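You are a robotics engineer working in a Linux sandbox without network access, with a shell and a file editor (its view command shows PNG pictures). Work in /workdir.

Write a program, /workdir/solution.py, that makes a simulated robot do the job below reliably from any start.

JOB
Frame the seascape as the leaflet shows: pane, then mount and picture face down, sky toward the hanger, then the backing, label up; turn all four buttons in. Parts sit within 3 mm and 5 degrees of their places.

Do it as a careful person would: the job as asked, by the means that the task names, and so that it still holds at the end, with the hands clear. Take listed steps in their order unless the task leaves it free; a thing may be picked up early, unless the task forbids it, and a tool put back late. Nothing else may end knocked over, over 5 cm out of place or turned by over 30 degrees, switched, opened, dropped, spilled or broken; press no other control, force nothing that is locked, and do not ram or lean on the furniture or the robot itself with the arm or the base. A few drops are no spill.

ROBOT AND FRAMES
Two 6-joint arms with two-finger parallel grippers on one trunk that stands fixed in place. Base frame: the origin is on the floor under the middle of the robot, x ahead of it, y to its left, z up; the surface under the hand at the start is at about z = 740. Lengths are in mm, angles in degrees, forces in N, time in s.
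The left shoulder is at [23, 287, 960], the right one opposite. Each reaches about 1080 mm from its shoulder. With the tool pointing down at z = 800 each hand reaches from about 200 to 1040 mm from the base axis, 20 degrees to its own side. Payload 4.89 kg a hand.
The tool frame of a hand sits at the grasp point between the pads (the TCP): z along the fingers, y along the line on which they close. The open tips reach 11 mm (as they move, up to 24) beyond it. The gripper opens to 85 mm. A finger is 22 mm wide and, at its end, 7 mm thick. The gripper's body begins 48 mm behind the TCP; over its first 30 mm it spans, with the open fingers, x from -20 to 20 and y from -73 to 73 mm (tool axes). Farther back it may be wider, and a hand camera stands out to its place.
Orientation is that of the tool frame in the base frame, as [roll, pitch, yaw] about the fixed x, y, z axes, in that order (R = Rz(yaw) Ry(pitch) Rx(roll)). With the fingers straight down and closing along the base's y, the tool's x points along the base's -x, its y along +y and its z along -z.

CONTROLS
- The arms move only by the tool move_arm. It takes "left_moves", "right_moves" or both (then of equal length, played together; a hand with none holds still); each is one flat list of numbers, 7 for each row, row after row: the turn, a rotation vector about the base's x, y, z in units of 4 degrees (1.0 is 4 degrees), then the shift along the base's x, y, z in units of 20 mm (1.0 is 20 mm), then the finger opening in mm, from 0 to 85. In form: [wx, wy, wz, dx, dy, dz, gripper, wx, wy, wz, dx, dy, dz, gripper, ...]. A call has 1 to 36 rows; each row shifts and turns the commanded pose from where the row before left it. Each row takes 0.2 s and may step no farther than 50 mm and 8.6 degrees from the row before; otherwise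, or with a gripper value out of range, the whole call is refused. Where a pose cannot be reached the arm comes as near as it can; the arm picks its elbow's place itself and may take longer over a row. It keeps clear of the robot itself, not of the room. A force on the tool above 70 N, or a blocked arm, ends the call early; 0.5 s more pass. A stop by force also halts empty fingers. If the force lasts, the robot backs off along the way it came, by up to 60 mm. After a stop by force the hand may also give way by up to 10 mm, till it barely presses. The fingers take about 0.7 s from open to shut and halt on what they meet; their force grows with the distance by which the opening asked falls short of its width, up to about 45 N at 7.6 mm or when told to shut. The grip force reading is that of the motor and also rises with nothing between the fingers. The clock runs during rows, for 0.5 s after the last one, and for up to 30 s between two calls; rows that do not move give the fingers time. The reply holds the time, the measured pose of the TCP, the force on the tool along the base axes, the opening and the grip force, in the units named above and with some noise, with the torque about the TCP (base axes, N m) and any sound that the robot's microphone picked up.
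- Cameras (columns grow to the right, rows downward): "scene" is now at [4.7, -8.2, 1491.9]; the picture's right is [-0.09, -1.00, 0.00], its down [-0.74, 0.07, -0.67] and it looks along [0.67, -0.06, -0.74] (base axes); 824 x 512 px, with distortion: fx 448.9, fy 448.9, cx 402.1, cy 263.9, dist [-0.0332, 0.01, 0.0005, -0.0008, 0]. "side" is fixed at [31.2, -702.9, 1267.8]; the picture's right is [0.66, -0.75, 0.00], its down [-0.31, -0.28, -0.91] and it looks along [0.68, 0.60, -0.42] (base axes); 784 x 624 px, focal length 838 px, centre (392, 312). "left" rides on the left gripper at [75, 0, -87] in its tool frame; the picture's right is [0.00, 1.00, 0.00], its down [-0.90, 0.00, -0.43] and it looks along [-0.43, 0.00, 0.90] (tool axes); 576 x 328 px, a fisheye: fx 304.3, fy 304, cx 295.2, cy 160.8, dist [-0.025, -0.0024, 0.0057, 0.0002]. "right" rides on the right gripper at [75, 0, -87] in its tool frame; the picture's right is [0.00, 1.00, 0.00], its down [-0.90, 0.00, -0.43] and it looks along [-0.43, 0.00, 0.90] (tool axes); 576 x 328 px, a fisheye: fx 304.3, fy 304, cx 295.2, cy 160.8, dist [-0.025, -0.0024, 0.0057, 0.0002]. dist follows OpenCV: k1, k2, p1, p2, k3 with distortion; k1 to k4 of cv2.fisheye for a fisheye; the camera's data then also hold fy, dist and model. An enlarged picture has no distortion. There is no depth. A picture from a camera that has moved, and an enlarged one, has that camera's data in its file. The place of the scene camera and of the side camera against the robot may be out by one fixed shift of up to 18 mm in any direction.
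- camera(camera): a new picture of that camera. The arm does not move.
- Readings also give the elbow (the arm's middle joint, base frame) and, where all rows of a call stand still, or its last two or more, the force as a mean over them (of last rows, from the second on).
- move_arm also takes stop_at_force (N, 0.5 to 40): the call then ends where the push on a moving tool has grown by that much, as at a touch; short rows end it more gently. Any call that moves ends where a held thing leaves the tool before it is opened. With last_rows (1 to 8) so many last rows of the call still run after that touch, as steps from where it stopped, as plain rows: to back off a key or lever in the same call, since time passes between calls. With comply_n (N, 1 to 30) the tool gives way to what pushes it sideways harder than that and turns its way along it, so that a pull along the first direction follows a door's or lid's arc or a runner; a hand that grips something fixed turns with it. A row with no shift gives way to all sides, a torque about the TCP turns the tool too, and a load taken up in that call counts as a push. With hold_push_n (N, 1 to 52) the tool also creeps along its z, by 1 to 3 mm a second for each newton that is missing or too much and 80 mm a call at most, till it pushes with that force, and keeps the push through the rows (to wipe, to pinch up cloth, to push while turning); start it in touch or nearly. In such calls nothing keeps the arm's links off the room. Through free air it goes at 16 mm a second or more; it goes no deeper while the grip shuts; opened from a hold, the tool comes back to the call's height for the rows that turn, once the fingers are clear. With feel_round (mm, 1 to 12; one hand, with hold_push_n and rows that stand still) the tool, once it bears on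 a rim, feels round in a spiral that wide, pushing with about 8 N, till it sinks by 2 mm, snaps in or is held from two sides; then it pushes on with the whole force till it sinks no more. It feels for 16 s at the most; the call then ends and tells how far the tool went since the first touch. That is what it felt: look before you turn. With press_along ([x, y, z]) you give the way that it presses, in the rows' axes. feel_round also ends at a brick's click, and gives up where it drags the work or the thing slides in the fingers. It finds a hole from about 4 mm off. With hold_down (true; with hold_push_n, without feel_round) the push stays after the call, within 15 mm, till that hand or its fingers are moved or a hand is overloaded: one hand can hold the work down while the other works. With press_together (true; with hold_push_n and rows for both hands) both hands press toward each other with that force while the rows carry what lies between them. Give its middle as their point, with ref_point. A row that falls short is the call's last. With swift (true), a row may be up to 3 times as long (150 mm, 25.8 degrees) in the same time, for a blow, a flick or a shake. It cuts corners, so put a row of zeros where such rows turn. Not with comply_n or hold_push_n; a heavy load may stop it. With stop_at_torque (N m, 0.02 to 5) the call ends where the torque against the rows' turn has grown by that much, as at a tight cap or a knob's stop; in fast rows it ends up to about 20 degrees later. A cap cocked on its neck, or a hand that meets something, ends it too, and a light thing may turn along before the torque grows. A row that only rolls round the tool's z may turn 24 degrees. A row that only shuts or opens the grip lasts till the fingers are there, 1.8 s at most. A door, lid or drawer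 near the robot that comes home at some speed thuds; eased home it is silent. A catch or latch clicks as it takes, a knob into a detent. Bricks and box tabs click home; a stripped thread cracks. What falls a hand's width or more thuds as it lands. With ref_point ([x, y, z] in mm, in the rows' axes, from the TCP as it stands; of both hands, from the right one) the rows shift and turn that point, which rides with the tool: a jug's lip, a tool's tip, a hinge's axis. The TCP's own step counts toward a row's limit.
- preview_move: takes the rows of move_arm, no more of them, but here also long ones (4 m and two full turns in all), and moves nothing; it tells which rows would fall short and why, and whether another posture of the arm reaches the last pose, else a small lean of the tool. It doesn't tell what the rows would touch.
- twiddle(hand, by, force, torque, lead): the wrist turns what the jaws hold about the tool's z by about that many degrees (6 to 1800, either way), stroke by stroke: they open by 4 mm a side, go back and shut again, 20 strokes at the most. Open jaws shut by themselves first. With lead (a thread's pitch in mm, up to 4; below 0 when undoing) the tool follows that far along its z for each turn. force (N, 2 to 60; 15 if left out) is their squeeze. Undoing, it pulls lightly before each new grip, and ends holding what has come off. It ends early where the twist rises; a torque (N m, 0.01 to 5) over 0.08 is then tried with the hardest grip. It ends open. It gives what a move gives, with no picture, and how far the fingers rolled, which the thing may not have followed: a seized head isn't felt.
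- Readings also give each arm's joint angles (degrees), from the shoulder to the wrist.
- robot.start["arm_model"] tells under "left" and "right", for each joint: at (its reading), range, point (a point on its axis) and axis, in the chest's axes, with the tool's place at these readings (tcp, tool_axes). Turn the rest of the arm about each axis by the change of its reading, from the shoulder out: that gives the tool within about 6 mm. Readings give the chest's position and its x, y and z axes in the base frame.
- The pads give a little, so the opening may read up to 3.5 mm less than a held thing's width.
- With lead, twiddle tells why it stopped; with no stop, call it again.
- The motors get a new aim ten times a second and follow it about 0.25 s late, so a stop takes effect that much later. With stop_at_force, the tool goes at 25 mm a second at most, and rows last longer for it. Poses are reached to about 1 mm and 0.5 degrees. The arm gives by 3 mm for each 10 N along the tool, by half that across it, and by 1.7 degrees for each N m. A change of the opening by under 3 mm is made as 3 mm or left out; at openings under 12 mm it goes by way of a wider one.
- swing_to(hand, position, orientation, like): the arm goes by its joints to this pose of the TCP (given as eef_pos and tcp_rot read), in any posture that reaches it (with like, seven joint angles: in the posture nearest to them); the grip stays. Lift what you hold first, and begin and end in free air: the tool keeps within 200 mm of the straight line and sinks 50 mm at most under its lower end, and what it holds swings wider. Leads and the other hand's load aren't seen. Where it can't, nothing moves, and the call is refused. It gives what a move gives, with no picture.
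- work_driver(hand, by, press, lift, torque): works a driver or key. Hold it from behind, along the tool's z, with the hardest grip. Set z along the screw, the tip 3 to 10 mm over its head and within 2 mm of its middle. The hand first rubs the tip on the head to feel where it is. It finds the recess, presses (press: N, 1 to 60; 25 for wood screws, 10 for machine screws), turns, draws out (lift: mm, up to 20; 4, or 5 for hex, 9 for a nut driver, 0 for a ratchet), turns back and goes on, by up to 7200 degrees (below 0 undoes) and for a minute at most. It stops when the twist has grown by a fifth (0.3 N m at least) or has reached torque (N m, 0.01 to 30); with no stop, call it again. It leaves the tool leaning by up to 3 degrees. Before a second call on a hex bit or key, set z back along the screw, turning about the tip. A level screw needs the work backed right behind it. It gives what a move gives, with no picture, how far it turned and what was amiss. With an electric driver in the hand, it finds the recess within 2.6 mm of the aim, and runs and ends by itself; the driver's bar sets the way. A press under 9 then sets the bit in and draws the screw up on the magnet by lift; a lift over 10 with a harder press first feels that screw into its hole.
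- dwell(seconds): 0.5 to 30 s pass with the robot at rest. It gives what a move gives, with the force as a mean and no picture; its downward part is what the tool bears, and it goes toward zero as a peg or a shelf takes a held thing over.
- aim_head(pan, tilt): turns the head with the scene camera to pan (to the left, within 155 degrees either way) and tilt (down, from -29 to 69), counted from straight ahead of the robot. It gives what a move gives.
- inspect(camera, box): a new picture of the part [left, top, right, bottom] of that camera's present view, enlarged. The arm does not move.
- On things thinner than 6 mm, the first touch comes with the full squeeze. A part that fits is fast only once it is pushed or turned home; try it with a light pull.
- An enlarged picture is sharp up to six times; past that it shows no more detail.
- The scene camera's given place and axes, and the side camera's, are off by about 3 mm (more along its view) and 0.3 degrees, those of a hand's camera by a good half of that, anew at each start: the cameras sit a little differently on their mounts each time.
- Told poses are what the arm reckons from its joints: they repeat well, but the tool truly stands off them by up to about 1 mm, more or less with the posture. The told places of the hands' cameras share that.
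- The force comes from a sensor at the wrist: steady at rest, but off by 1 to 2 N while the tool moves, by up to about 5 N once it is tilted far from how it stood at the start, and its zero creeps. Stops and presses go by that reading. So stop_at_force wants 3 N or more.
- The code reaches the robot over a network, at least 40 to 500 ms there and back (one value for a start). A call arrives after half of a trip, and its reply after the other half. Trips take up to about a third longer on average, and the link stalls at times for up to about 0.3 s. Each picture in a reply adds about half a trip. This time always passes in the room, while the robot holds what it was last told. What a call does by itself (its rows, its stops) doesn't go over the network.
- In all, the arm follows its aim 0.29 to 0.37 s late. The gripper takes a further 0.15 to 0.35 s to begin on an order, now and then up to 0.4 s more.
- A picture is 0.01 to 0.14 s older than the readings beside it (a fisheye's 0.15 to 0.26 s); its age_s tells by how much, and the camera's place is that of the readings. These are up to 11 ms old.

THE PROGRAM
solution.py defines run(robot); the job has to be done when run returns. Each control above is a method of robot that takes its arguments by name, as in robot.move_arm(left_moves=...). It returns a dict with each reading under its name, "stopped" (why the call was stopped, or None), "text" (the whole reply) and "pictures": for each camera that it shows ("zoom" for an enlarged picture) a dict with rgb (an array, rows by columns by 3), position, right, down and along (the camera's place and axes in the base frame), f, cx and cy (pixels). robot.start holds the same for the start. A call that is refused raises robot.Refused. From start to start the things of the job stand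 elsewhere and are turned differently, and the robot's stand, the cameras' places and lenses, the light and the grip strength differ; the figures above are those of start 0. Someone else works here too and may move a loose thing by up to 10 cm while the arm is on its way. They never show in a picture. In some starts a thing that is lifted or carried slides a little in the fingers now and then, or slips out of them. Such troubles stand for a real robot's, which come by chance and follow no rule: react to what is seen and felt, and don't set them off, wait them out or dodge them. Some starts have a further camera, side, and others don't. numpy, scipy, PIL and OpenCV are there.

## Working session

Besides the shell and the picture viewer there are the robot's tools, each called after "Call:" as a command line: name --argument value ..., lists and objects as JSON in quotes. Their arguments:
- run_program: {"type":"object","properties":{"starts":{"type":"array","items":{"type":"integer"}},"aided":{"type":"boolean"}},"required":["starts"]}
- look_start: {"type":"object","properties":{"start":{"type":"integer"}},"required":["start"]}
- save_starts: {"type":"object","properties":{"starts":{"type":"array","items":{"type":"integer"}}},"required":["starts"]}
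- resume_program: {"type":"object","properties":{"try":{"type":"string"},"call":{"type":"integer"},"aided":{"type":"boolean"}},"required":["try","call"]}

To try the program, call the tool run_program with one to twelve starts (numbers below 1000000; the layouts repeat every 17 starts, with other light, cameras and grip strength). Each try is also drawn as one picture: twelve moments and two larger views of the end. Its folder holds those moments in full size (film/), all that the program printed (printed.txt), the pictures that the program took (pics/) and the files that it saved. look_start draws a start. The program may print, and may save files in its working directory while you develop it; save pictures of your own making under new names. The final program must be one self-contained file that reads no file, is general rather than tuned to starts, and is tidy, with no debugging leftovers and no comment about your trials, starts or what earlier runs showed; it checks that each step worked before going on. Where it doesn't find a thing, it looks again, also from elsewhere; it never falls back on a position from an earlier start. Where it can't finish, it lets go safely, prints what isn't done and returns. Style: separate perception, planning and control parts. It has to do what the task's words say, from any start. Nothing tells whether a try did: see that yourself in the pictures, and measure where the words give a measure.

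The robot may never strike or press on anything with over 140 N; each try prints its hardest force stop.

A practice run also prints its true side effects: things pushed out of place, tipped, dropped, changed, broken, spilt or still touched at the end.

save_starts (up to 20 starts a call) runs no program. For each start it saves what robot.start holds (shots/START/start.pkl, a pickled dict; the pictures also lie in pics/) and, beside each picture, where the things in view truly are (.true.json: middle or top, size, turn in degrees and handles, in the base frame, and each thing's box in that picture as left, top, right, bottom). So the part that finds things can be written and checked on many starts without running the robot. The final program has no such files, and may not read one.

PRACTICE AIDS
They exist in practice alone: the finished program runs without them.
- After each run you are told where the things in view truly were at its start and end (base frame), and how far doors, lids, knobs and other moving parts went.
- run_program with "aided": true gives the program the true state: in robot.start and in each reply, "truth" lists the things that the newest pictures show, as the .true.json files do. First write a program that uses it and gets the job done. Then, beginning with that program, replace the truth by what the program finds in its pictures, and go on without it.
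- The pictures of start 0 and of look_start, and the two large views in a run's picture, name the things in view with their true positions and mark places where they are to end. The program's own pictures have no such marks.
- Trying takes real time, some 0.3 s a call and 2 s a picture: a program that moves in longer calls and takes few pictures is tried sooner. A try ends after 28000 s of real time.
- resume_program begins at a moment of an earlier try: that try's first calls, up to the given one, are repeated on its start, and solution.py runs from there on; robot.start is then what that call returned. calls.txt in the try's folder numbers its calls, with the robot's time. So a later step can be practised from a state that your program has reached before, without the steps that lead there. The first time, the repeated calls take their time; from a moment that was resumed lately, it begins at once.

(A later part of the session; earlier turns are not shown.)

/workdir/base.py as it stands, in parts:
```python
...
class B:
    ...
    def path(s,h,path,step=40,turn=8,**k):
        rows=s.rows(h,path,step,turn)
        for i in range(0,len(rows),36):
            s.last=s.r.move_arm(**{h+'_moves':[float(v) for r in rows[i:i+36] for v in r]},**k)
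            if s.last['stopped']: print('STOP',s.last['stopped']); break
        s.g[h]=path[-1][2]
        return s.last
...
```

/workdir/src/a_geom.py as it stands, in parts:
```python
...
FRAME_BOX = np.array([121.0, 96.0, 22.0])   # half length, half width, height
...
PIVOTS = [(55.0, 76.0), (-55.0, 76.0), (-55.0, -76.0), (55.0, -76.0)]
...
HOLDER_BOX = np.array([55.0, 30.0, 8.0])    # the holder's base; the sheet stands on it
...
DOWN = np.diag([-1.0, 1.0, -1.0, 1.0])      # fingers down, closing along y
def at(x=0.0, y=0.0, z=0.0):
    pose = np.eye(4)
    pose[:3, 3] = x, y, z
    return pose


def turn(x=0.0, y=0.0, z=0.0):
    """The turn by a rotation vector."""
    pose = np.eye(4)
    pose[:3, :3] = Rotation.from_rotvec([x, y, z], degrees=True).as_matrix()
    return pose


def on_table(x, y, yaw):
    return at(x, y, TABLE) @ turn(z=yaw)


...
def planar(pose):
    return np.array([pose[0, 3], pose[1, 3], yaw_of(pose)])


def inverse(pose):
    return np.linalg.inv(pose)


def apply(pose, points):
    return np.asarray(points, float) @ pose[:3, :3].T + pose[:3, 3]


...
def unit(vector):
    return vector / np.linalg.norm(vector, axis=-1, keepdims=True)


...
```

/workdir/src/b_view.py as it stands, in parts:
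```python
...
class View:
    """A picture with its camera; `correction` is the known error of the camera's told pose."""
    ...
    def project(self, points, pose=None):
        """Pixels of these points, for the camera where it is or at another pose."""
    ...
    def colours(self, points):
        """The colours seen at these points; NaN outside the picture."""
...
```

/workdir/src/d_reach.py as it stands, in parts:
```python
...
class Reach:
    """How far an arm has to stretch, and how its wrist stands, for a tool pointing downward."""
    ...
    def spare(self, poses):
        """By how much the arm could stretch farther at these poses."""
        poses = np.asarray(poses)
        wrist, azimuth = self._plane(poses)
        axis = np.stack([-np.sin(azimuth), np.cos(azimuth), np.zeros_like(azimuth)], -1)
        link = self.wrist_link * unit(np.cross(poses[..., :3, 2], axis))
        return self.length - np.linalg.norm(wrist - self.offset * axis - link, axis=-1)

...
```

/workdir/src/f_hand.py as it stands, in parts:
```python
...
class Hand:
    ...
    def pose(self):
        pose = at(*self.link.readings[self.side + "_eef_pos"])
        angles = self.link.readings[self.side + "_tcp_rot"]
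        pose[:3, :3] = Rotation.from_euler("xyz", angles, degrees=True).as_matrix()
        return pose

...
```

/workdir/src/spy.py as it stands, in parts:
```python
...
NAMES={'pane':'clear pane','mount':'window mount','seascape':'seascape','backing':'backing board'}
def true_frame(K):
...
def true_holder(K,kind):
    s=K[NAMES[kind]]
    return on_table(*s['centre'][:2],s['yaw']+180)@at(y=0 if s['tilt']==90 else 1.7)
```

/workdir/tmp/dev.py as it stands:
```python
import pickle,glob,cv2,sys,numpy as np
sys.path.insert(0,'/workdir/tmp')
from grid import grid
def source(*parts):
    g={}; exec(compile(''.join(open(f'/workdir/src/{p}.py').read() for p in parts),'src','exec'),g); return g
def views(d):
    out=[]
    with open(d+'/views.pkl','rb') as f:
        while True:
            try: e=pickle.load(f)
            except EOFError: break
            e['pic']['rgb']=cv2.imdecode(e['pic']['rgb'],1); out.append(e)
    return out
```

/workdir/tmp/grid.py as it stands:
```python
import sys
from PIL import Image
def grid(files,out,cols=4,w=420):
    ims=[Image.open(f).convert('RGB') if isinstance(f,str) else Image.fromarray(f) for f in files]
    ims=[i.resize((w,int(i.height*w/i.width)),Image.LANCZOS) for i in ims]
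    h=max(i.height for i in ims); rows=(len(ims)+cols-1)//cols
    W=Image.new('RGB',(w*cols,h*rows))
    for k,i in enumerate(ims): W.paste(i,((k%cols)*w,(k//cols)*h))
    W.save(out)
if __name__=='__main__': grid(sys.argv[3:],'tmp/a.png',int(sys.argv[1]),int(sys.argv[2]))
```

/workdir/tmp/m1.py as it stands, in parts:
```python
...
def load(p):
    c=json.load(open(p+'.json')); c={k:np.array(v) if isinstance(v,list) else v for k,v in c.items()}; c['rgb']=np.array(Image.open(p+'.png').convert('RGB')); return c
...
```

View /workdir/tmp/a.png

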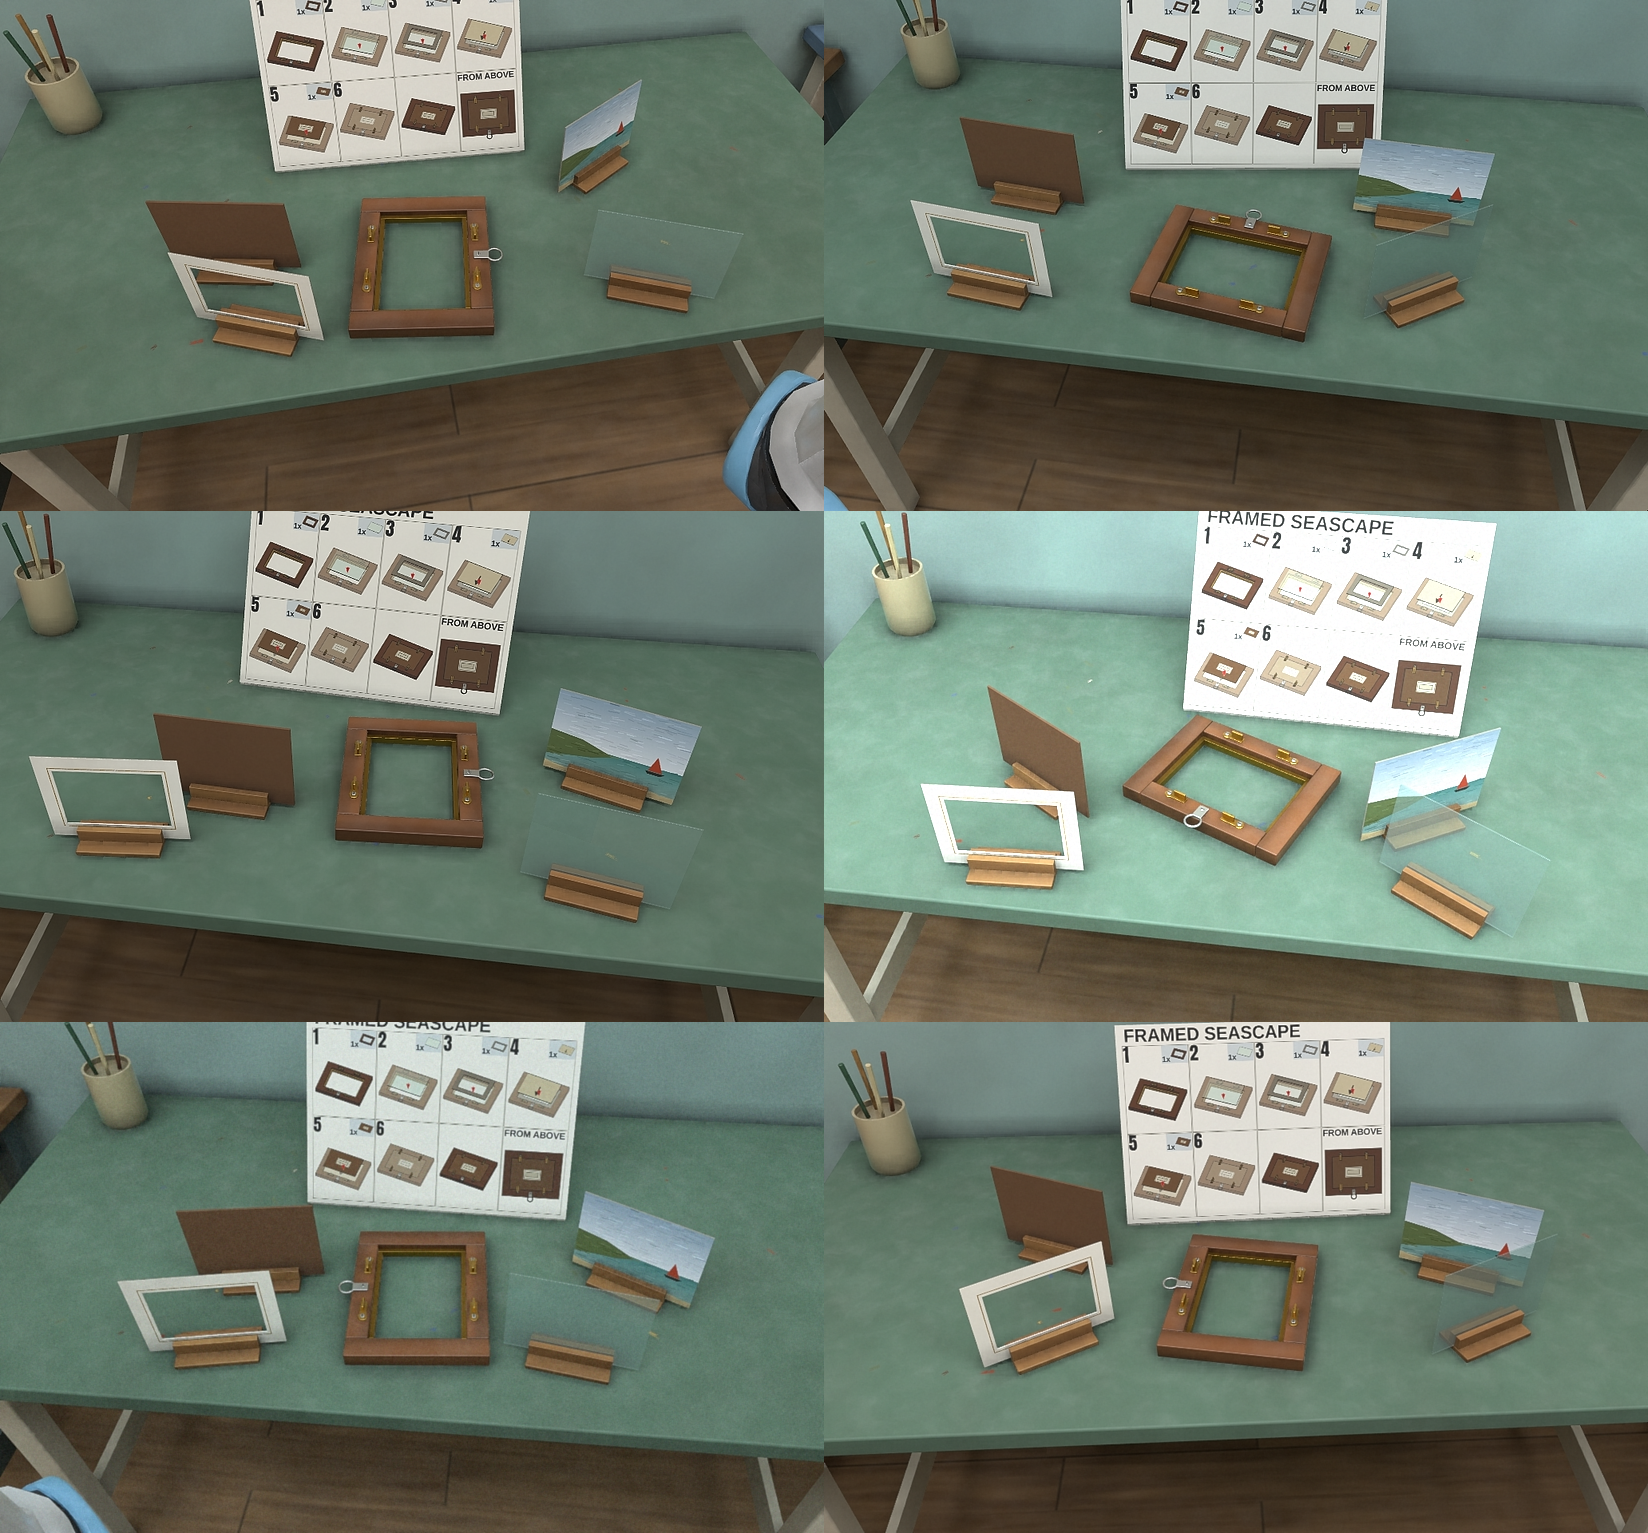

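```bash
cd /workdir; python3 -c "
import sys; sys.path.insert(0,'tmp')
from dev import *
ims=[]
for s in (34,27):
    V=views(f'runs/010_start{s}')
    ims+= [e['pic']['rgb'] for e in V if e['tag'] in('survey','calib') or e['tag'].startswith('holder')]
grid(ims,'tmp/a.png',6,290)
"
```

```text
(no output)
```

View /workdir/tmp/a.png

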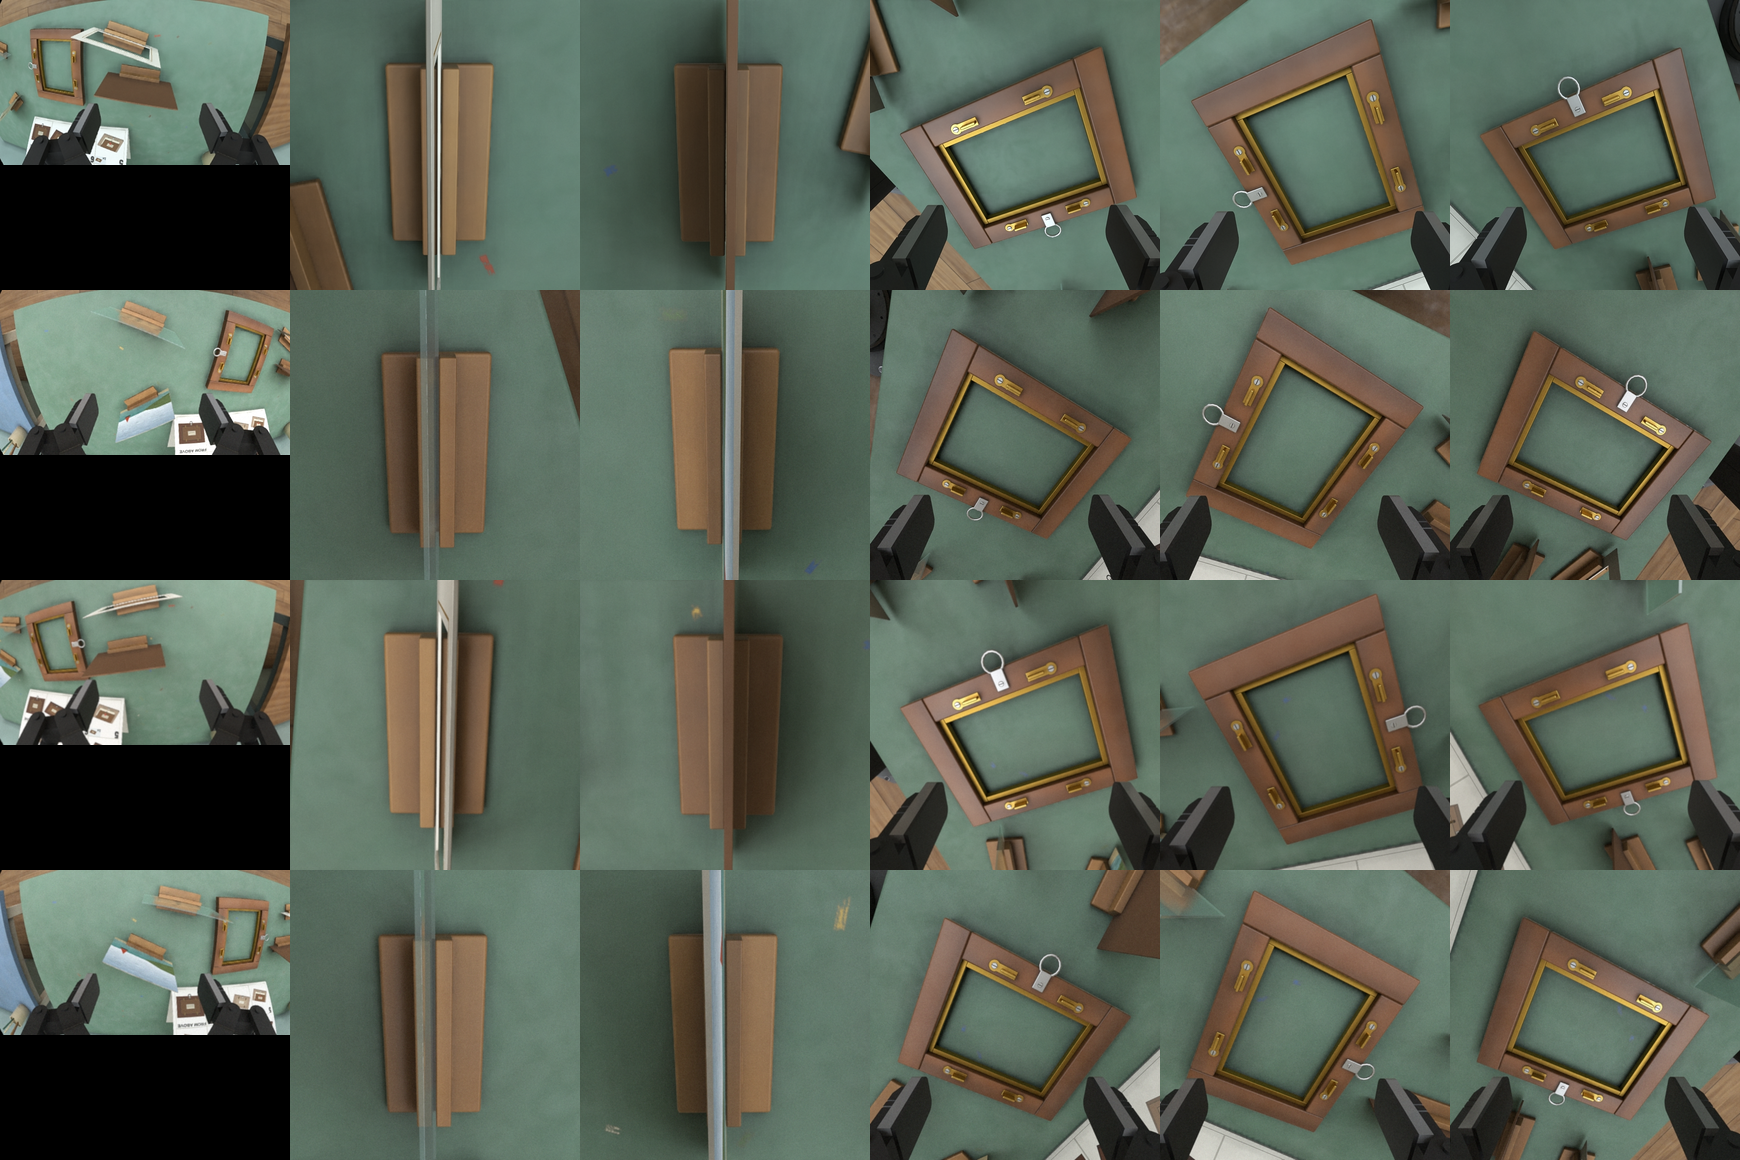

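```bash
cd /workdir; cat > tmp/lay.py <<'E'
import sys,json,pickle; sys.path.insert(0,'/workdir/tmp')
from dev import *
def layout(s):
    K={};H=[]
    for c in('left','right','side','scene'):
        try: T=json.load(open(f'/workdir/shots/{s}/pics/000_{c}.true.json'))['things']
        except FileNotFoundError: continue
        for x in T: K[x['name']]=x
    return pickle.load(open(f'/workdir/shots/{s}/start.pkl','rb')),K
E
python3 -c "
import sys; sys.path.insert(0,'tmp')
from lay import *
g=source('a_geom','b_view','d_reach','spy'); globals().update(g)
for s in range(17):
    st,K=layout(s); R={h:Reach(st['arm_model'][h],st['chest position']) for h in('left','right')}
    if s==0: print(vars(R['left'])); print(K['leaflet']); print(list(K))
    F=true_frame(K); o=f'{s:2d} F {planar(F).round()} '
    for k,h in(('pane','right'),('mount','left'),('seascape','right'),('backing','left')):
        if NAMES[k] not in K: o+=' ?'; continue
        H=true_holder(K,k); o+=f'| {k[0]} {planar(H).round()} {R[h].spare(H@at(z=102)@DOWN):.0f}/{R[h].spare(H@at(z=175)@DOWN):.0f}'
    print(o)
    for h in R:
        lad=[F@at(0,-66,13)@turn(x=-10)@at(z=120)@DOWN, F@at(0,35,50)@turn(x=-10)@DOWN]
        print('     ',h,'centre',R[h].spare(F@at(z=140)@DOWN).round(),'view',R[h].spare(F@at(z=195)@DOWN).round(),'ladder',R[h].spare(lad).round(),'buttons',R[h].spare([F@at(*p,50)@DOWN for p in PIVOTS]).round(), end='')
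    print('  leaflet',K['leaflet']['centre'],K['leaflet']['yaw'])
"
```

```text
{'base': array([ 60.1, 420. , 960. ]), 'tool_length': np.float64(242.0334600000001), 'offset': np.float64(-134.06469922091762), 'wrist_link': np.float64(99.97589372079597), 'length': np.float64(816.9498276294362)}
{'name': 'leaflet', 'centre': [937.0, -54.0, 873.0], 'size': [420.0, 193.0, 265.0], 'yaw': -92.0, 'tilt': 0, 'foot_top_z': [740.0, 1005.0], 'box': [289, 85, 472, 219]}
['picture frame', 'clear pane', 'window mount', 'seascape', 'backing board', 'far left turn button', 'far right turn button', 'slotted holder', 'near right turn button', 'near left turn button', 'leaflet']
 0 F [614. -57. 172.] | p [ 519. -363.   67.] 452/421| m [539. 171.  69.] 376/350| s [ 770. -365.  122.] 205/187| b [653. 205.  79.] 286/264
      left centre 178.0 view 162.0 ladder [181. 149.] buttons [194. 106. 183. 282.]      right centre 246.0 view 228.0 ladder [249. 314.] buttons [357. 267. 172. 249.]  leaflet [937.0, -54.0, 873.0] -92.0
 1 F [ 739.   46. -160.] | p [ 647. -234.  101.] 301/278| m [661. 300. 121.] 304/282| s [ 828. -241.   77.] 128/111| b [901. 354.  53.] 74/58
      left centre 134.0 view 119.0 ladder [136.  88.] buttons [123.  55. 165. 244.]      right centre 86.0 view 72.0 ladder [ 88. 117.] buttons [171.  62.  26. 130.]Traceback (most recent call last):
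  File "<string>", line 16, in <module>
    print('  leaflet',K['leaflet']['centre'],K['leaflet']['yaw'])
                      ~^^^^^^^^^^^
KeyError: 'leaflet'
```

```bash
cd /workdir; python3 -c "
import sys; sys.path.insert(0,'tmp')
from lay import *
g=source('a_geom','b_view','d_reach','spy'); globals().update(g)
np.set_printoptions(suppress=True,formatter={'float':lambda v:'%.0f'%v})
for s in range(17):
    st,K=layout(s); R={h:Reach(st['arm_model'][h],st['chest position']) for h in('left','right')}
    F=true_frame(K); o=f'{s:2d} F {planar(F)}'
    for k,h in(('pane','right'),('mount','left'),('seascape','right'),('backing','left')):
        if NAMES[k] not in K: o+=' ?'; continue
        H=true_holder(K,k); o+=f'|{k[0]}{planar(H)}{R[h].spare(H@at(z=102)@DOWN):.0f}/{R[h].spare(H@at(z=175)@DOWN):.0f}'
    for h in R:
        lad=[F@at(0,-66,13)@turn(x=-10)@at(z=120)@DOWN, F@at(0,35,50)@turn(x=-10)@DOWN]
        o+=f' {h[0].upper()} c{R[h].spare(F@at(z=140)@DOWN):.0f} l{R[h].spare(lad).min():.0f} b{R[h].spare([F@at(*p,50)@DOWN for p in PIVOTS]).min():.0f}'
    print(o)
"
```

```text
 0 F [614 -57 172]|p[519 -363 67]452/421|m[539 171 69]376/350|s[770 -365 122]205/187|b[653 205 79]286/264 L c178 l149 b106 R c246 l249 b172
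 1 F [739 46 -160]|p[647 -234 101]301/278|m[661 300 121]304/282|s[828 -241 77]128/111|b[901 354 53]74/58 L c134 l88 b55 R c86 l88 b26
 2 F [752 80 -99]|p[734 -176 123]201/182|m[677 408 83]299/277|s[901 -176 86]42/27|b[873 419 84]104/88 L c138 l76 b64 R c57 l12 b-22
 3 F [703 36 -85]|p[672 -215 96]271/250|m[774 371 62]201/182|s[893 -258 88]68/53|b[890 357 99]85/69 L c160 l109 b81 R c121 l66 b42
 4 F [774 -49 102]|p[695 -377 79]280/259|m[664 260 107]291/270|s[896 -302 70]73/57|b[805 270 94]157/140 L c56 l58 b-23 R c105 l107 b31
 5 F [855 45 -177]|p[680 -193 78]256/236|m[692 409 95]284/263|s[880 -227 70]75/59|b[786 286 87]179/161 L c31 l5 b-41 R c-10 l-8 b-82
 6 F [770 -12 -61]|p[738 -275 115]223/204|m[786 333 116]185/167|s[905 -310 58]66/50|b[948 284 104]19/4 L c79 l50 b6 R c91 l25 b26
 7 F [719 -72 -29]|p[618 -352 81]354/329|m[652 214 74]290/268|s[825 -373 66]150/133|b[795 213 81]154/136 L c87 l90 b34 R c164 l112 b85
 8 F [700 -11 -89]|p[583 -322 68]383/357|m[663 283 64]298/276|s[828 -308 61]141/124|b[794 311 75]175/157 L c138 l86 b59 R c149 l95 b71
 9 F [833 50 64]|p[664 -222 56]282/260|m[647 313 93]320/297|s[792 -203 119]154/137|b[795 311 56]174/156 L c53 l54 b-12 R c5 l8 b-70
10 F [687 105 5]|p[594 -106 80]297/275|m[571 363 101]401/374|s[735 -195 63]205/186|b[704 339 99]268/247 L c206 l209 b136 R c92 l59 b17
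11 F [695 29 -16]|p[570 -223 81]369/343|m[640 377 128]335/311|s[727 -249 81]228/208|b[800 371 76]175/157 L c163 l165 b102 R c131 l83 b52
12 F [853 -29 -11]|p[769 -352 115]204/185|m[780 228 118]172/154|s[896 -348 65]78/62|b[974 242 66]-14/-28 L c-1 l1 b-66 R c27 l-10 b-51
13 F [678 -60 166]|p[588 -326 108]379/353|m[596 220 67]344/320|s[732 -314 114]236/216|b[710 284 90]253/232 L c127 l108 b59 R c193 l195 b116
14 F [791 -46 167]|p[653 -339 55]319/296|m[671 174 62]258/237|s[804 -347 98]169/152|b[811 273 58]152/135 L c43 l28 b-23 R c89 l91 b11
15 F [660 16 159]|p[604 -271 109]352/327|m[571 316 61]395/368|s[750 -268 78]210/191|b[723 254 64]233/214 L c185 l181 b128 R c167 l170 b89
16 F [814 -38 -151]|p[740 -367 69]234/215|m[701 230 90]248/228|s[913 -307 89]57/41|b[836 226 72]117/101 L c28 l-29 b-52 R c65 l67 b18
```

```bash
cd /workdir; cat > src/c1_boxes.py <<'E'
def warmth(rgb):
    """Above zero on wood, below it on the green table, whatever the light."""
    return (rgb[..., 0] - rgb[..., 1]) / (rgb.sum(-1) + 30.0)


def peak(values):
    """Index of each row's highest value, to a fraction, and that value."""
    rows, best = np.arange(len(values)), values[:, 1:-1].argmax(1) + 1
    before, top, after = (values[rows, best + k] for k in (-1, 0, 1))
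    bend = np.maximum(2 * top - before - after, 1e-9)
    return best + np.clip((after - before) / (2 * bend), -1.0, 1.0), top


class Outline:
    """Where a view shows the outline of a wooden box that stands near the given pose."""

    ROUNDING = 1.5

    def __init__(self, view, box, pose, search):
        self.view = view
        eye = apply(inverse(pose), view.eye)
        points, tangents, normals, sides = self._silhouette(box, eye)
        across = np.linspace(-search - 2.0, search + 2.0, 81)
        samples = (points[:, None, None] + across[:, None, None] * normals[:, None, None]
                   + np.linspace(-2.0, 2.0, 5)[:, None] * tangents[:, None, None])
        profiles = warmth(view.colours(apply(pose, samples)).mean(2))
        blur = max(0.5, search / 10.0, np.linalg.norm(eye) / view.f) / (across[1] - across[0])
        falls = -ndimage.gaussian_filter1d(profiles, blur, order=1, mode="nearest") * blur * 2.5
        index, contrast = peak(np.nan_to_num(falls))
        offsets = np.interp(index, np.arange(len(across)), across)
        found = (contrast > 0.04) & (np.abs(offsets) < search + 1.0)
        self.wanted = np.bincount(sides, minlength=4)
        self.points, self.sides = points[found], sides[found]
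        edge = (points + offsets[:, None] * normals)[found]
        self.pixels = view.project(apply(pose, edge))
        step = view.project(apply(pose, edge + normals[found])) - self.pixels
        along = unit(view.project(apply(pose, edge + tangents[found])) - self.pixels)
        across_edge = along[:, ::-1] * [1.0, -1.0]
        self.gauge = across_edge / np.sum(across_edge * step, -1, keepdims=True)

    def _silhouette(self, box, eye):
        """Points on the box's silhouette, the directions along and across it, and their sides."""
        parts = []
        for side, (axis, sign) in enumerate(itertools.product((0, 1), (1.0, -1.0))):
            outward, tangent = sign * np.eye(3)[axis], np.eye(3)[1 - axis]
            offset = box[axis] - self.ROUNDING
            level = self.ROUNDING if eye @ outward > offset else box[2] - self.ROUNDING
            spots = np.linspace(5.0 - box[1 - axis], box[1 - axis] - 5.0, 24)
            core = offset * outward + spots[np.abs(spots) > 13.0, None] * tangent + [0, 0, level]
            normal = unit(np.cross(tangent, core - eye))
            normal *= np.sign(normal @ outward)[:, None]
            parts.append((core + self.ROUNDING * normal, np.tile(tangent, (len(core), 1)), normal,
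                          np.full(len(core), side)))
        return [np.concatenate(part) for part in zip(*parts)]

    def misses(self, pose, correction=None):
        """By how many mm the box at this pose misses each point that was found."""
        camera = None if correction is None else self.view.told @ correction
        return np.sum((self.view.project(apply(pose, self.points), camera) - self.pixels)
                      * self.gauge, -1)

    def support(self, pose, correction=None):
        """For each side, the part of it that is seen where this pose puts it."""
        close = np.abs(self.misses(pose, correction)) < 1.0
        return np.bincount(self.sides[close], minlength=4) / self.wanted


def robust_fit(residuals, start, scale):
    return optimize.least_squares(lambda q: np.nan_to_num(residuals(q)), start,
                                  loss="cauchy", f_scale=scale).x


def fit_box(view, box, guess, searches=(12.0, 5.0, 2.0)):
    """The pose on the table of a wooden box near the guess, or None if its outline is not seen."""
    place = planar(guess)
    for search in searches:
        outline = Outline(view, box, on_table(*place), search)
        if len(outline.points) < 10:
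            return None
        place = robust_fit(lambda q: outline.misses(on_table(*q)), place, search / 6.0)
    support = outline.support(on_table(*place))
    seen = support.reshape(2, 2).max(1).min() > 0.25 and np.sum(support > 0.12) >= 3
    return on_table(*place) if seen else None


def calibrate(views, guess):
    """A hand camera's mounting error and the frame's pose, from views at several headings."""
    def unpack(q):
        return at(*q[:3]) @ turn(*q[3:6]), on_table(*q[6:])

    def residuals(q):
        prior = q[:6] / [12.0, 12.0, 12.0, 1.5, 1.5, 1.5]
        return np.concatenate([prior] + [o.misses(*unpack(q)[::-1]) for o in outlines])

    state = np.concatenate([np.zeros(6), planar(guess)])
    for search in (12.0, 5.0, 2.0, 2.0):
        correction, frame = unpack(state)
        outlines = [Outline(View(v.picture, correction), FRAME_BOX, frame, search) for v in views]
        state = robust_fit(residuals, state, search / 6.0)
    correction, frame = unpack(state)
    if min(o.support(frame, correction).mean() for o in outlines) < 0.45:
        return None
    return correction, frame


def register(view, frame, guess):
    """The correction that makes a fixed camera see the frame where it is; `guess` is where it did."""
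    shift = guess[:3, 3] - frame[:3, 3]
    correction = inverse(view.told) @ at(*-shift) @ view.pose
    for search in (8.0, 4.0, 2.0):
        outline = Outline(View(view.picture, correction), FRAME_BOX, frame, search)
        correction = at(*robust_fit(lambda q: outline.misses(frame, at(*q)), correction[:3, 3], search / 6.0))
    return correction if outline.support(frame, correction).mean() > 0.5 else None


E
cat > tmp/t1.py <<'E'
import sys,time; sys.path.insert(0,'tmp')
from dev import *
g=source('a_geom','b_view','c1_boxes','spy'); globals().update(g)
np.set_printoptions(suppress=True,precision=2,linewidth=200)
rng=np.random.default_rng(0)
def err(P,T): 
    if P is None: return None
    return planar(inverse(T)@P)
for s in (34,19,22,26,27,29):
    V=views(f'runs/010_start{s}'); C={}
    for h in('left','right'):
        E=[e for e in V if e['tag']=='calib' and e['cam']==h]
        T=true_frame(E[-1]['known']); t=time.time()
        G=T@at(*rng.normal(0,4,2))@turn(z=rng.normal(0,1.5))
        raw=[err(fit_box(View(e['pic']),FRAME_BOX,G),T) for e in E]
        r=calibrate([View(e['pic']) for e in E],G)
        if r is None: print(s,h,'fail',raw); continue
        c,F=r; C[h]=c,F
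        print(s,h,'corr',c[:3,3],Rotation.from_matrix(c[:3,:3]).as_rotvec(degrees=True),'err',err(F,T),'each',*[err(fit_box(View(e['pic'],c),FRAME_BOX,G),F) for e in E],Outline(View(E[0]['pic'],c),FRAME_BOX,F,2).misses(F).std().round(2))
        for e in V:
            if e['tag'].startswith('holder') and e['cam']==h:
                H=true_holder(e['known'],e['tag'][7:]); print('     ',e['tag'],err(fit_box(View(e['pic'],c),HOLDER_BOX,H@at(*rng.normal(0,4,2))@turn(z=rng.normal(0,3))),H))
    e=[e for e in V if e['tag']=='scene_frame'][0]; T=true_frame(e['known']); v=View(e['pic']); S=fit_box(v,FRAME_BOX,T,(25,12,5,2)); c=register(v,C['left'][1],S if S is not None else T)
    print('   scene',err(S,T),c[:3,3],v.told[:3,:3]@c[:3,3],err(fit_box(View(e['pic'],c),FRAME_BOX,T),C['left'][1]))
E
python3 tmp/t1.py
```

```text
34 left corr [-2.6  -1.56 -2.31] [-0.07  0.09  0.03] err [0.96 0.15 0.19] each [-0.2   0.09  0.07] [ 0.27 -0.02  0.01] [-0.07 -0.88 -0.  ] 0.24
      holder_mount [-0.3   0.28 -0.25]
      holder_backing [-0.25  0.19  0.06]
34 right corr [ 0.71 -1.45  1.43] [-0.12 -0.09 -0.09] err [ 0.92 -0.47  0.22] each [-0.23  0.02  0.04] [ 0.31  0.19 -0.01] [-0.03 -0.21 -0.02] 0.2
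      holder_pane [-0.57  0.98  0.25]
      holder_seascape None
   scene [5.73 4.68 0.12] [-4.32 -2.39  9.66] [ 8.98  2.86 -5.38] [ 0.   -0.   -0.08]
19 left corr [ 0.52 -0.52 -3.38] [0.01 0.05 0.2 ] err [-1.22  1.1   0.15] each [-0.14 -0.01  0.01] [0.13 2.02 0.02] [ 0.01 -0.09 -0.03] 0.14
      holder_mount None
      holder_backing [ 1.4  -1.74 -0.25]
19 right fail [None, None, None]
   scene [-1.49 -1.66 -0.43] [ 1.85 -2.04 -4.36] [-1.58 -2.07  4.45] [ 0.02 -0.07 -0.58]
22 left corr [15.65 -1.07 -0.2 ] [-0.04 -3.34  7.82] err [ 1.35  0.13 -8.33] each [ 0.46  0.09 -0.02] [ 0.17 -0.1  -0.01] [-0.1   0.01  0.02] 0.29
      holder_mount [ 0.24  4.83 -8.72]
      holder_backing [ 0.22  4.51 -8.31]
22 right corr [1.05 0.64 1.48] [-0.11 -0.04 -0.11] err [-0.35 -0.1   0.21] each [-0.01  0.01  0.05] [ 0.01  0.01 -0.02] [-0.   -1.96 -0.  ] 0.1
      holder_pane [ 0.34 -1.04  0.36]
      holder_seascape [ 0.43 -0.12  0.18]Traceback (most recent call last):
  File "/workdir/tmp/t1.py", line 24, in <module>
    print('   scene',err(S,T),c[:3,3],v.told[:3,:3]@c[:3,3],err(fit_box(View(e['pic'],c),FRAME_BOX,T),C['left'][1]))
                              ~^^^^^^
TypeError: 'NoneType' object is not subscriptable
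```

```bash
cd /workdir; python3 - <<'E'
import re
s=open('src/c1_boxes.py').read()
s=s.replace('''def robust_fit(residuals, start, scale):
    return optimize.least_squares(lambda q: np.nan_to_num(residuals(q)), start,
                                  loss="cauchy", f_scale=scale).x
''','''def robust_fit(misses, start, scale, prior=0.0):
    """The values that make most misses small; `prior` weighs each value's distance from zero."""
    def residuals(q):
        miss = np.nan_to_num(misses(q))
        return np.concatenate([np.sign(miss) * scale * np.sqrt(np.log1p((miss / scale) ** 2)), prior * q])

    return optimize.least_squares(residuals, start).x
''')
s=s.replace('''    def residuals(q):
        prior = q[:6] / [12.0, 12.0, 12.0, 1.5, 1.5, 1.5]
        return np.concatenate([prior] + [o.misses(*unpack(q)[::-1]) for o in outlines])

''','''    def misses(q):
        return np.concatenate([o.misses(*unpack(q)[::-1]) for o in outlines])

    prior = np.array([0.3, 0.3, 0.3, 4.0, 4.0, 4.0, 0.0, 0.0, 0.0])
''').replace("state = robust_fit(residuals, state, search / 6.0)","state = robust_fit(misses, state, search / 6.0, prior)")
open('src/c1_boxes.py','w').write(s)
E
cat >> tmp/dev.py <<'E'
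def dots(img,px,col=(255,0,0),r=2):
    for p in px:
        if np.isfinite(p).all(): cv2.circle(img,(int(p[0]),int(p[1])),r,col,-1)
    return img
E
cat > tmp/t2.py <<'E'
import sys,time; sys.path.insert(0,'tmp')
from dev import *
g=source('a_geom','b_view','c1_boxes','spy'); globals().update(g)
ims=[]
for s,h,tags in ((34,'left',['calib']),(22,'right',['calib']),(34,'right',['holder_seascape']),(19,'left',['holder_mount']),(22,'scene',['scene_frame'])):
    V=views(f'runs/010_start{s}')
    E=[e for e in V if e['tag']=='calib' and e['cam']==(h if h!='scene' else 'left')]
    c,F=calibrate([View(e['pic']) for e in E],true_frame(E[-1]['known']))
    for e in V:
        if e['tag'] in tags and e['cam']==h:
            v=View(e['pic'],c if h!='scene' else np.eye(4))
            box,P=(HOLDER_BOX,true_holder(e['known'],e['tag'][7:])) if 'holder' in e['tag'] else (FRAME_BOX,F)
            o=Outline(v,box,P,12); im=e['pic']['rgb'].copy(); m=np.abs(o.misses(P))<1
            dots(im,o.pixels[m],(255,255,0)); dots(im,o.pixels[~m]); ims.append(im)
grid(ims,'tmp/a.png',3,576)
E
python3 tmp/t2.py
```

```text
(no output)
```

View /workdir/tmp/a.png

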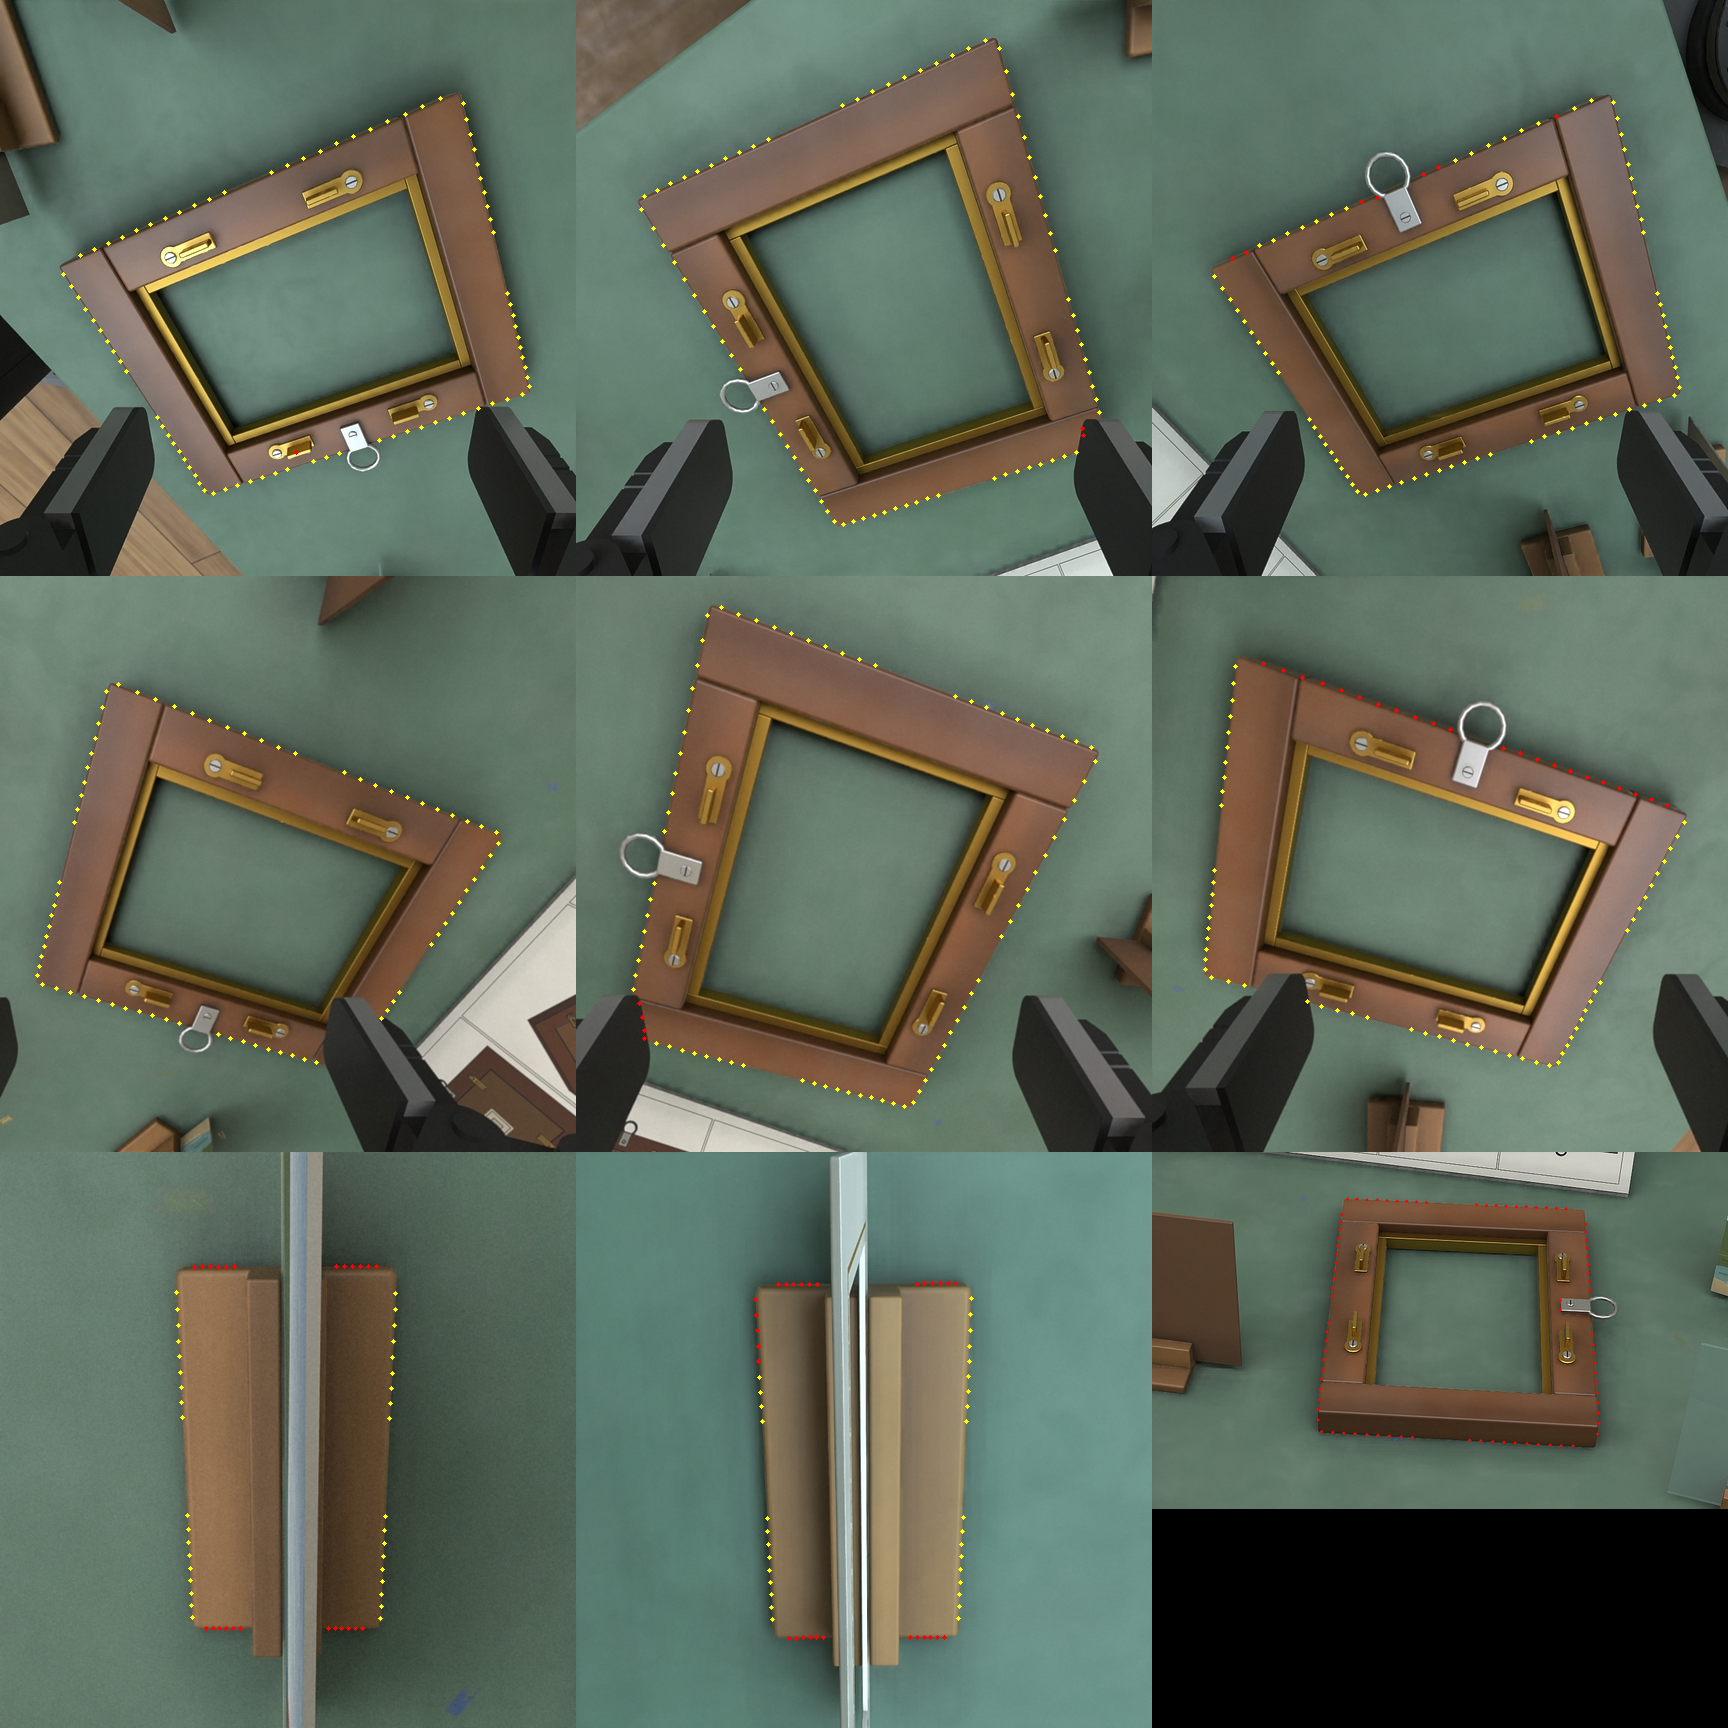

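```bash
cd /workdir; cat > tmp/t3.py <<'E'
import sys,time; sys.path.insert(0,'tmp')
from dev import *
g=source('a_geom','b_view','c1_boxes','spy'); globals().update(g)
np.set_printoptions(suppress=True,precision=2,linewidth=200)
for s in (34,22,26,27):
  V=views(f'runs/010_start{s}')
  for h in('left','right'):
    E=[e for e in V if e['tag']=='calib' and e['cam']==h]
    T=true_frame(E[-1]['known'])
    c,F=calibrate([View(e['pic']) for e in E],T)
    print(s,h,c[:3,3],Rotation.from_matrix(c[:3,:3]).as_rotvec(degrees=True),'err',planar(inverse(T)@F))
    for e in E:
        v=View(e['pic'],c); o=Outline(v,FRAME_BOX,F,3); m=o.misses(F); o2=Outline(v,FRAME_BOX,F,12); m2=o2.misses(F)
        print('     eye',apply(inverse(F),v.eye).round(),np.array([np.median(m[o.sides==k]) for k in range(4)]),np.array([np.median(m2[o2.sides==k]) for k in range(4)]))
    for e in V:
        if e['tag'].startswith('holder') and e['cam']==h:
            H=true_holder(e['known'],e['tag'][7:]); v=View(e['pic'],c); o=Outline(v,HOLDER_BOX,H,4); m=o.misses(H); print('     ',e['tag'],np.array([np.median(m[o.sides==k]) for k in range(4)]))
E
python3 tmp/t3.py
```

```text
34 left [-2.17 -1.27 -2.23] [-0.03  0.02  0.03] err [0.96 0.17 0.17]
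     eye [ -45. -115.  284.] [-0.14 -0.38  0.03  0.26] [-0.2  -0.4   0.02  0.  ]
     eye [114. -45. 284.] [-0.27  0.    0.05 -0.01] [-0.4  -0.02  0.03 -0.04]
     eye [ 44. 114. 284.] [ 0.15 -0.01  1.12  0.1 ] [ 0.08 -0.01  0.93  0.07]
      holder_mount [ 0.37 -0.06 -0.36  0.32]
      holder_backing [ 0.3  -0.02 -0.25  0.25]
34 right [ 0.5  -0.98  1.41] [-0.04 -0.06 -0.04] err [ 0.92 -0.45  0.18]
     eye [  56. -105.  280.] [ 0.1  -0.32  0.03  0.05] [-0.   -0.3   0.02 -0.08]
     eye [103.  60. 282.] [-0.27  0.28 -0.03  0.35] [-0.34  0.3  -0.05  0.32]
     eye [-59. 105. 280.] [-0.08 -0.17  0.32 -0.05] [-0.14 -0.16  0.2  -0.05]
      holder_pane [ 0.68 -0.34 -0.94  0.97]
      holder_seascape [-1.15  1.33  0.5  -0.48]
22 left [-1.29 -2.59 -0.96] [-0.03  0.17  0.11] err [ 1.53 -0.12  0.14]
     eye [ -42. -115.  283.] [-0.11 -0.91 -0.08  0.16] [-0.16 -0.89 -0.09 -0.07]
     eye [116. -40. 282.] [-0.54  0.1   0.12 -0.09] [-0.61  0.11  0.1  -0.13]
     eye [ 44. 114. 282.] [ 0.12 -0.16  0.18  0.65] [ 0.05 -0.16  0.03  0.65]
      holder_mount [ 0.46 -0.44 -0.65  0.39]
      holder_backing [ 0.62 -0.49 -0.44  0.3 ]
22 right [0.97 0.74 1.47] [-0.09 -0.03 -0.06] err [-0.36 -0.06  0.16]
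     eye [ 81. -88. 282.] [-0.05 -0.06 -0.12 -0.06] [-0.07 -0.06 -0.14 -0.11]
     eye [112.  37. 282.] [-0.04  0.01  0.12  0.1 ] [-0.1  -0.    0.09  0.05]
     eye [ -6. 128. 282.] [-0.03 -0.06  2.02  0.13] [-0.1  -0.04  1.58  0.1 ]
      holder_pane [-0.18  0.41  0.97 -1.13]
      holder_seascape [-0.35  0.44  0.04 -0.23]
26 left [ 1.01 -1.74 -0.2 ] [0.07 0.1  0.03] err [0.8  0.67 0.08]
     eye [120.  18. 282.] [-0.17 -0.14 -0.02  0.07] [-0.27 -0.15 -0.16  0.04]
     eye [-19. 119. 282.] [ 0.01 -0.02  1.58 -0.08] [ 0.   -0.04  1.23 -0.09]
     eye [-121.  -19.  282.] [ 0.09 -0.01  0.03  0.12] [ 0.06 -0.11 -0.01  0.1 ]
      holder_mount [-1.17  1.08 -0.42  0.1 ]
      holder_backing [ 0.45 -0.07 -0.47  0.57]
26 right [ 0.15 -0.02 -3.1 ] [-0.11  0.15 -0.07] err [-0.56 -0.49 -0.03]
     eye [ 51. 109. 286.] [ 0.03 -0.18  0.17  0.04] [ 0.01 -0.17  0.07  0.04]
     eye [-90.  79. 286.] [ 0.08  0.06 -0.13  0.18] [ 0.06  0.05 -0.11  0.18]
     eye [-97. -79. 286.] [-0.1   0.04 -0.06 -0.23] [-0.13 -0.04 -0.06 -0.26]
      holder_pane [ 0.47 -0.16  0.42 -0.42]
      holder_seascape [ 0.74 -0.39 -0.07  0.01]
27 left [-1.66  2.78 -0.12] [-0.22  0.09  0.05] err [ 0.45 -0.44  0.05]
     eye [ 40. 111. 284.] [-0.48 -0.04  0.17  0.03] [-0.46 -0.09  0.    0.04]
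     eye [-113.   41.  283.] [ 0.21 -0.55  0.03  0.1 ] [ 0.18 -0.61  0.01  0.06]
     eye [ -39. -112.  283.] [-0.31 -0.    0.18  0.24] [-0.34 -0.07  0.18  0.1 ]
      holder_mount [-0.4   0.43  0.51 -0.87]
      holder_backing [ 0.63 -0.54  0.32 -0.54]
27 right [ 1.39 -1.95 -2.15] [-0.07 -0.16 -0.1 ] err [ 0.58 -0.29 -0.04]
     eye [-54. 111. 283.] [-0.27  0.12  0.17  0.38] [-0.28  0.05  0.03  0.37]
     eye [-112.  -53.  283.] [ 0.27 -0.87  0.14 -0.13] [ 0.24 -0.92  0.14 -0.17]
     eye [  53. -111.  283.] [-0.13 -0.22 -0.06  0.29] [-0.15 -0.26 -0.08  0.08]
      holder_pane [ 0.43 -0.4   0.24 -0.54]
      holder_seascape [ 0.63 -0.75  0.37 -0.6 ]
```

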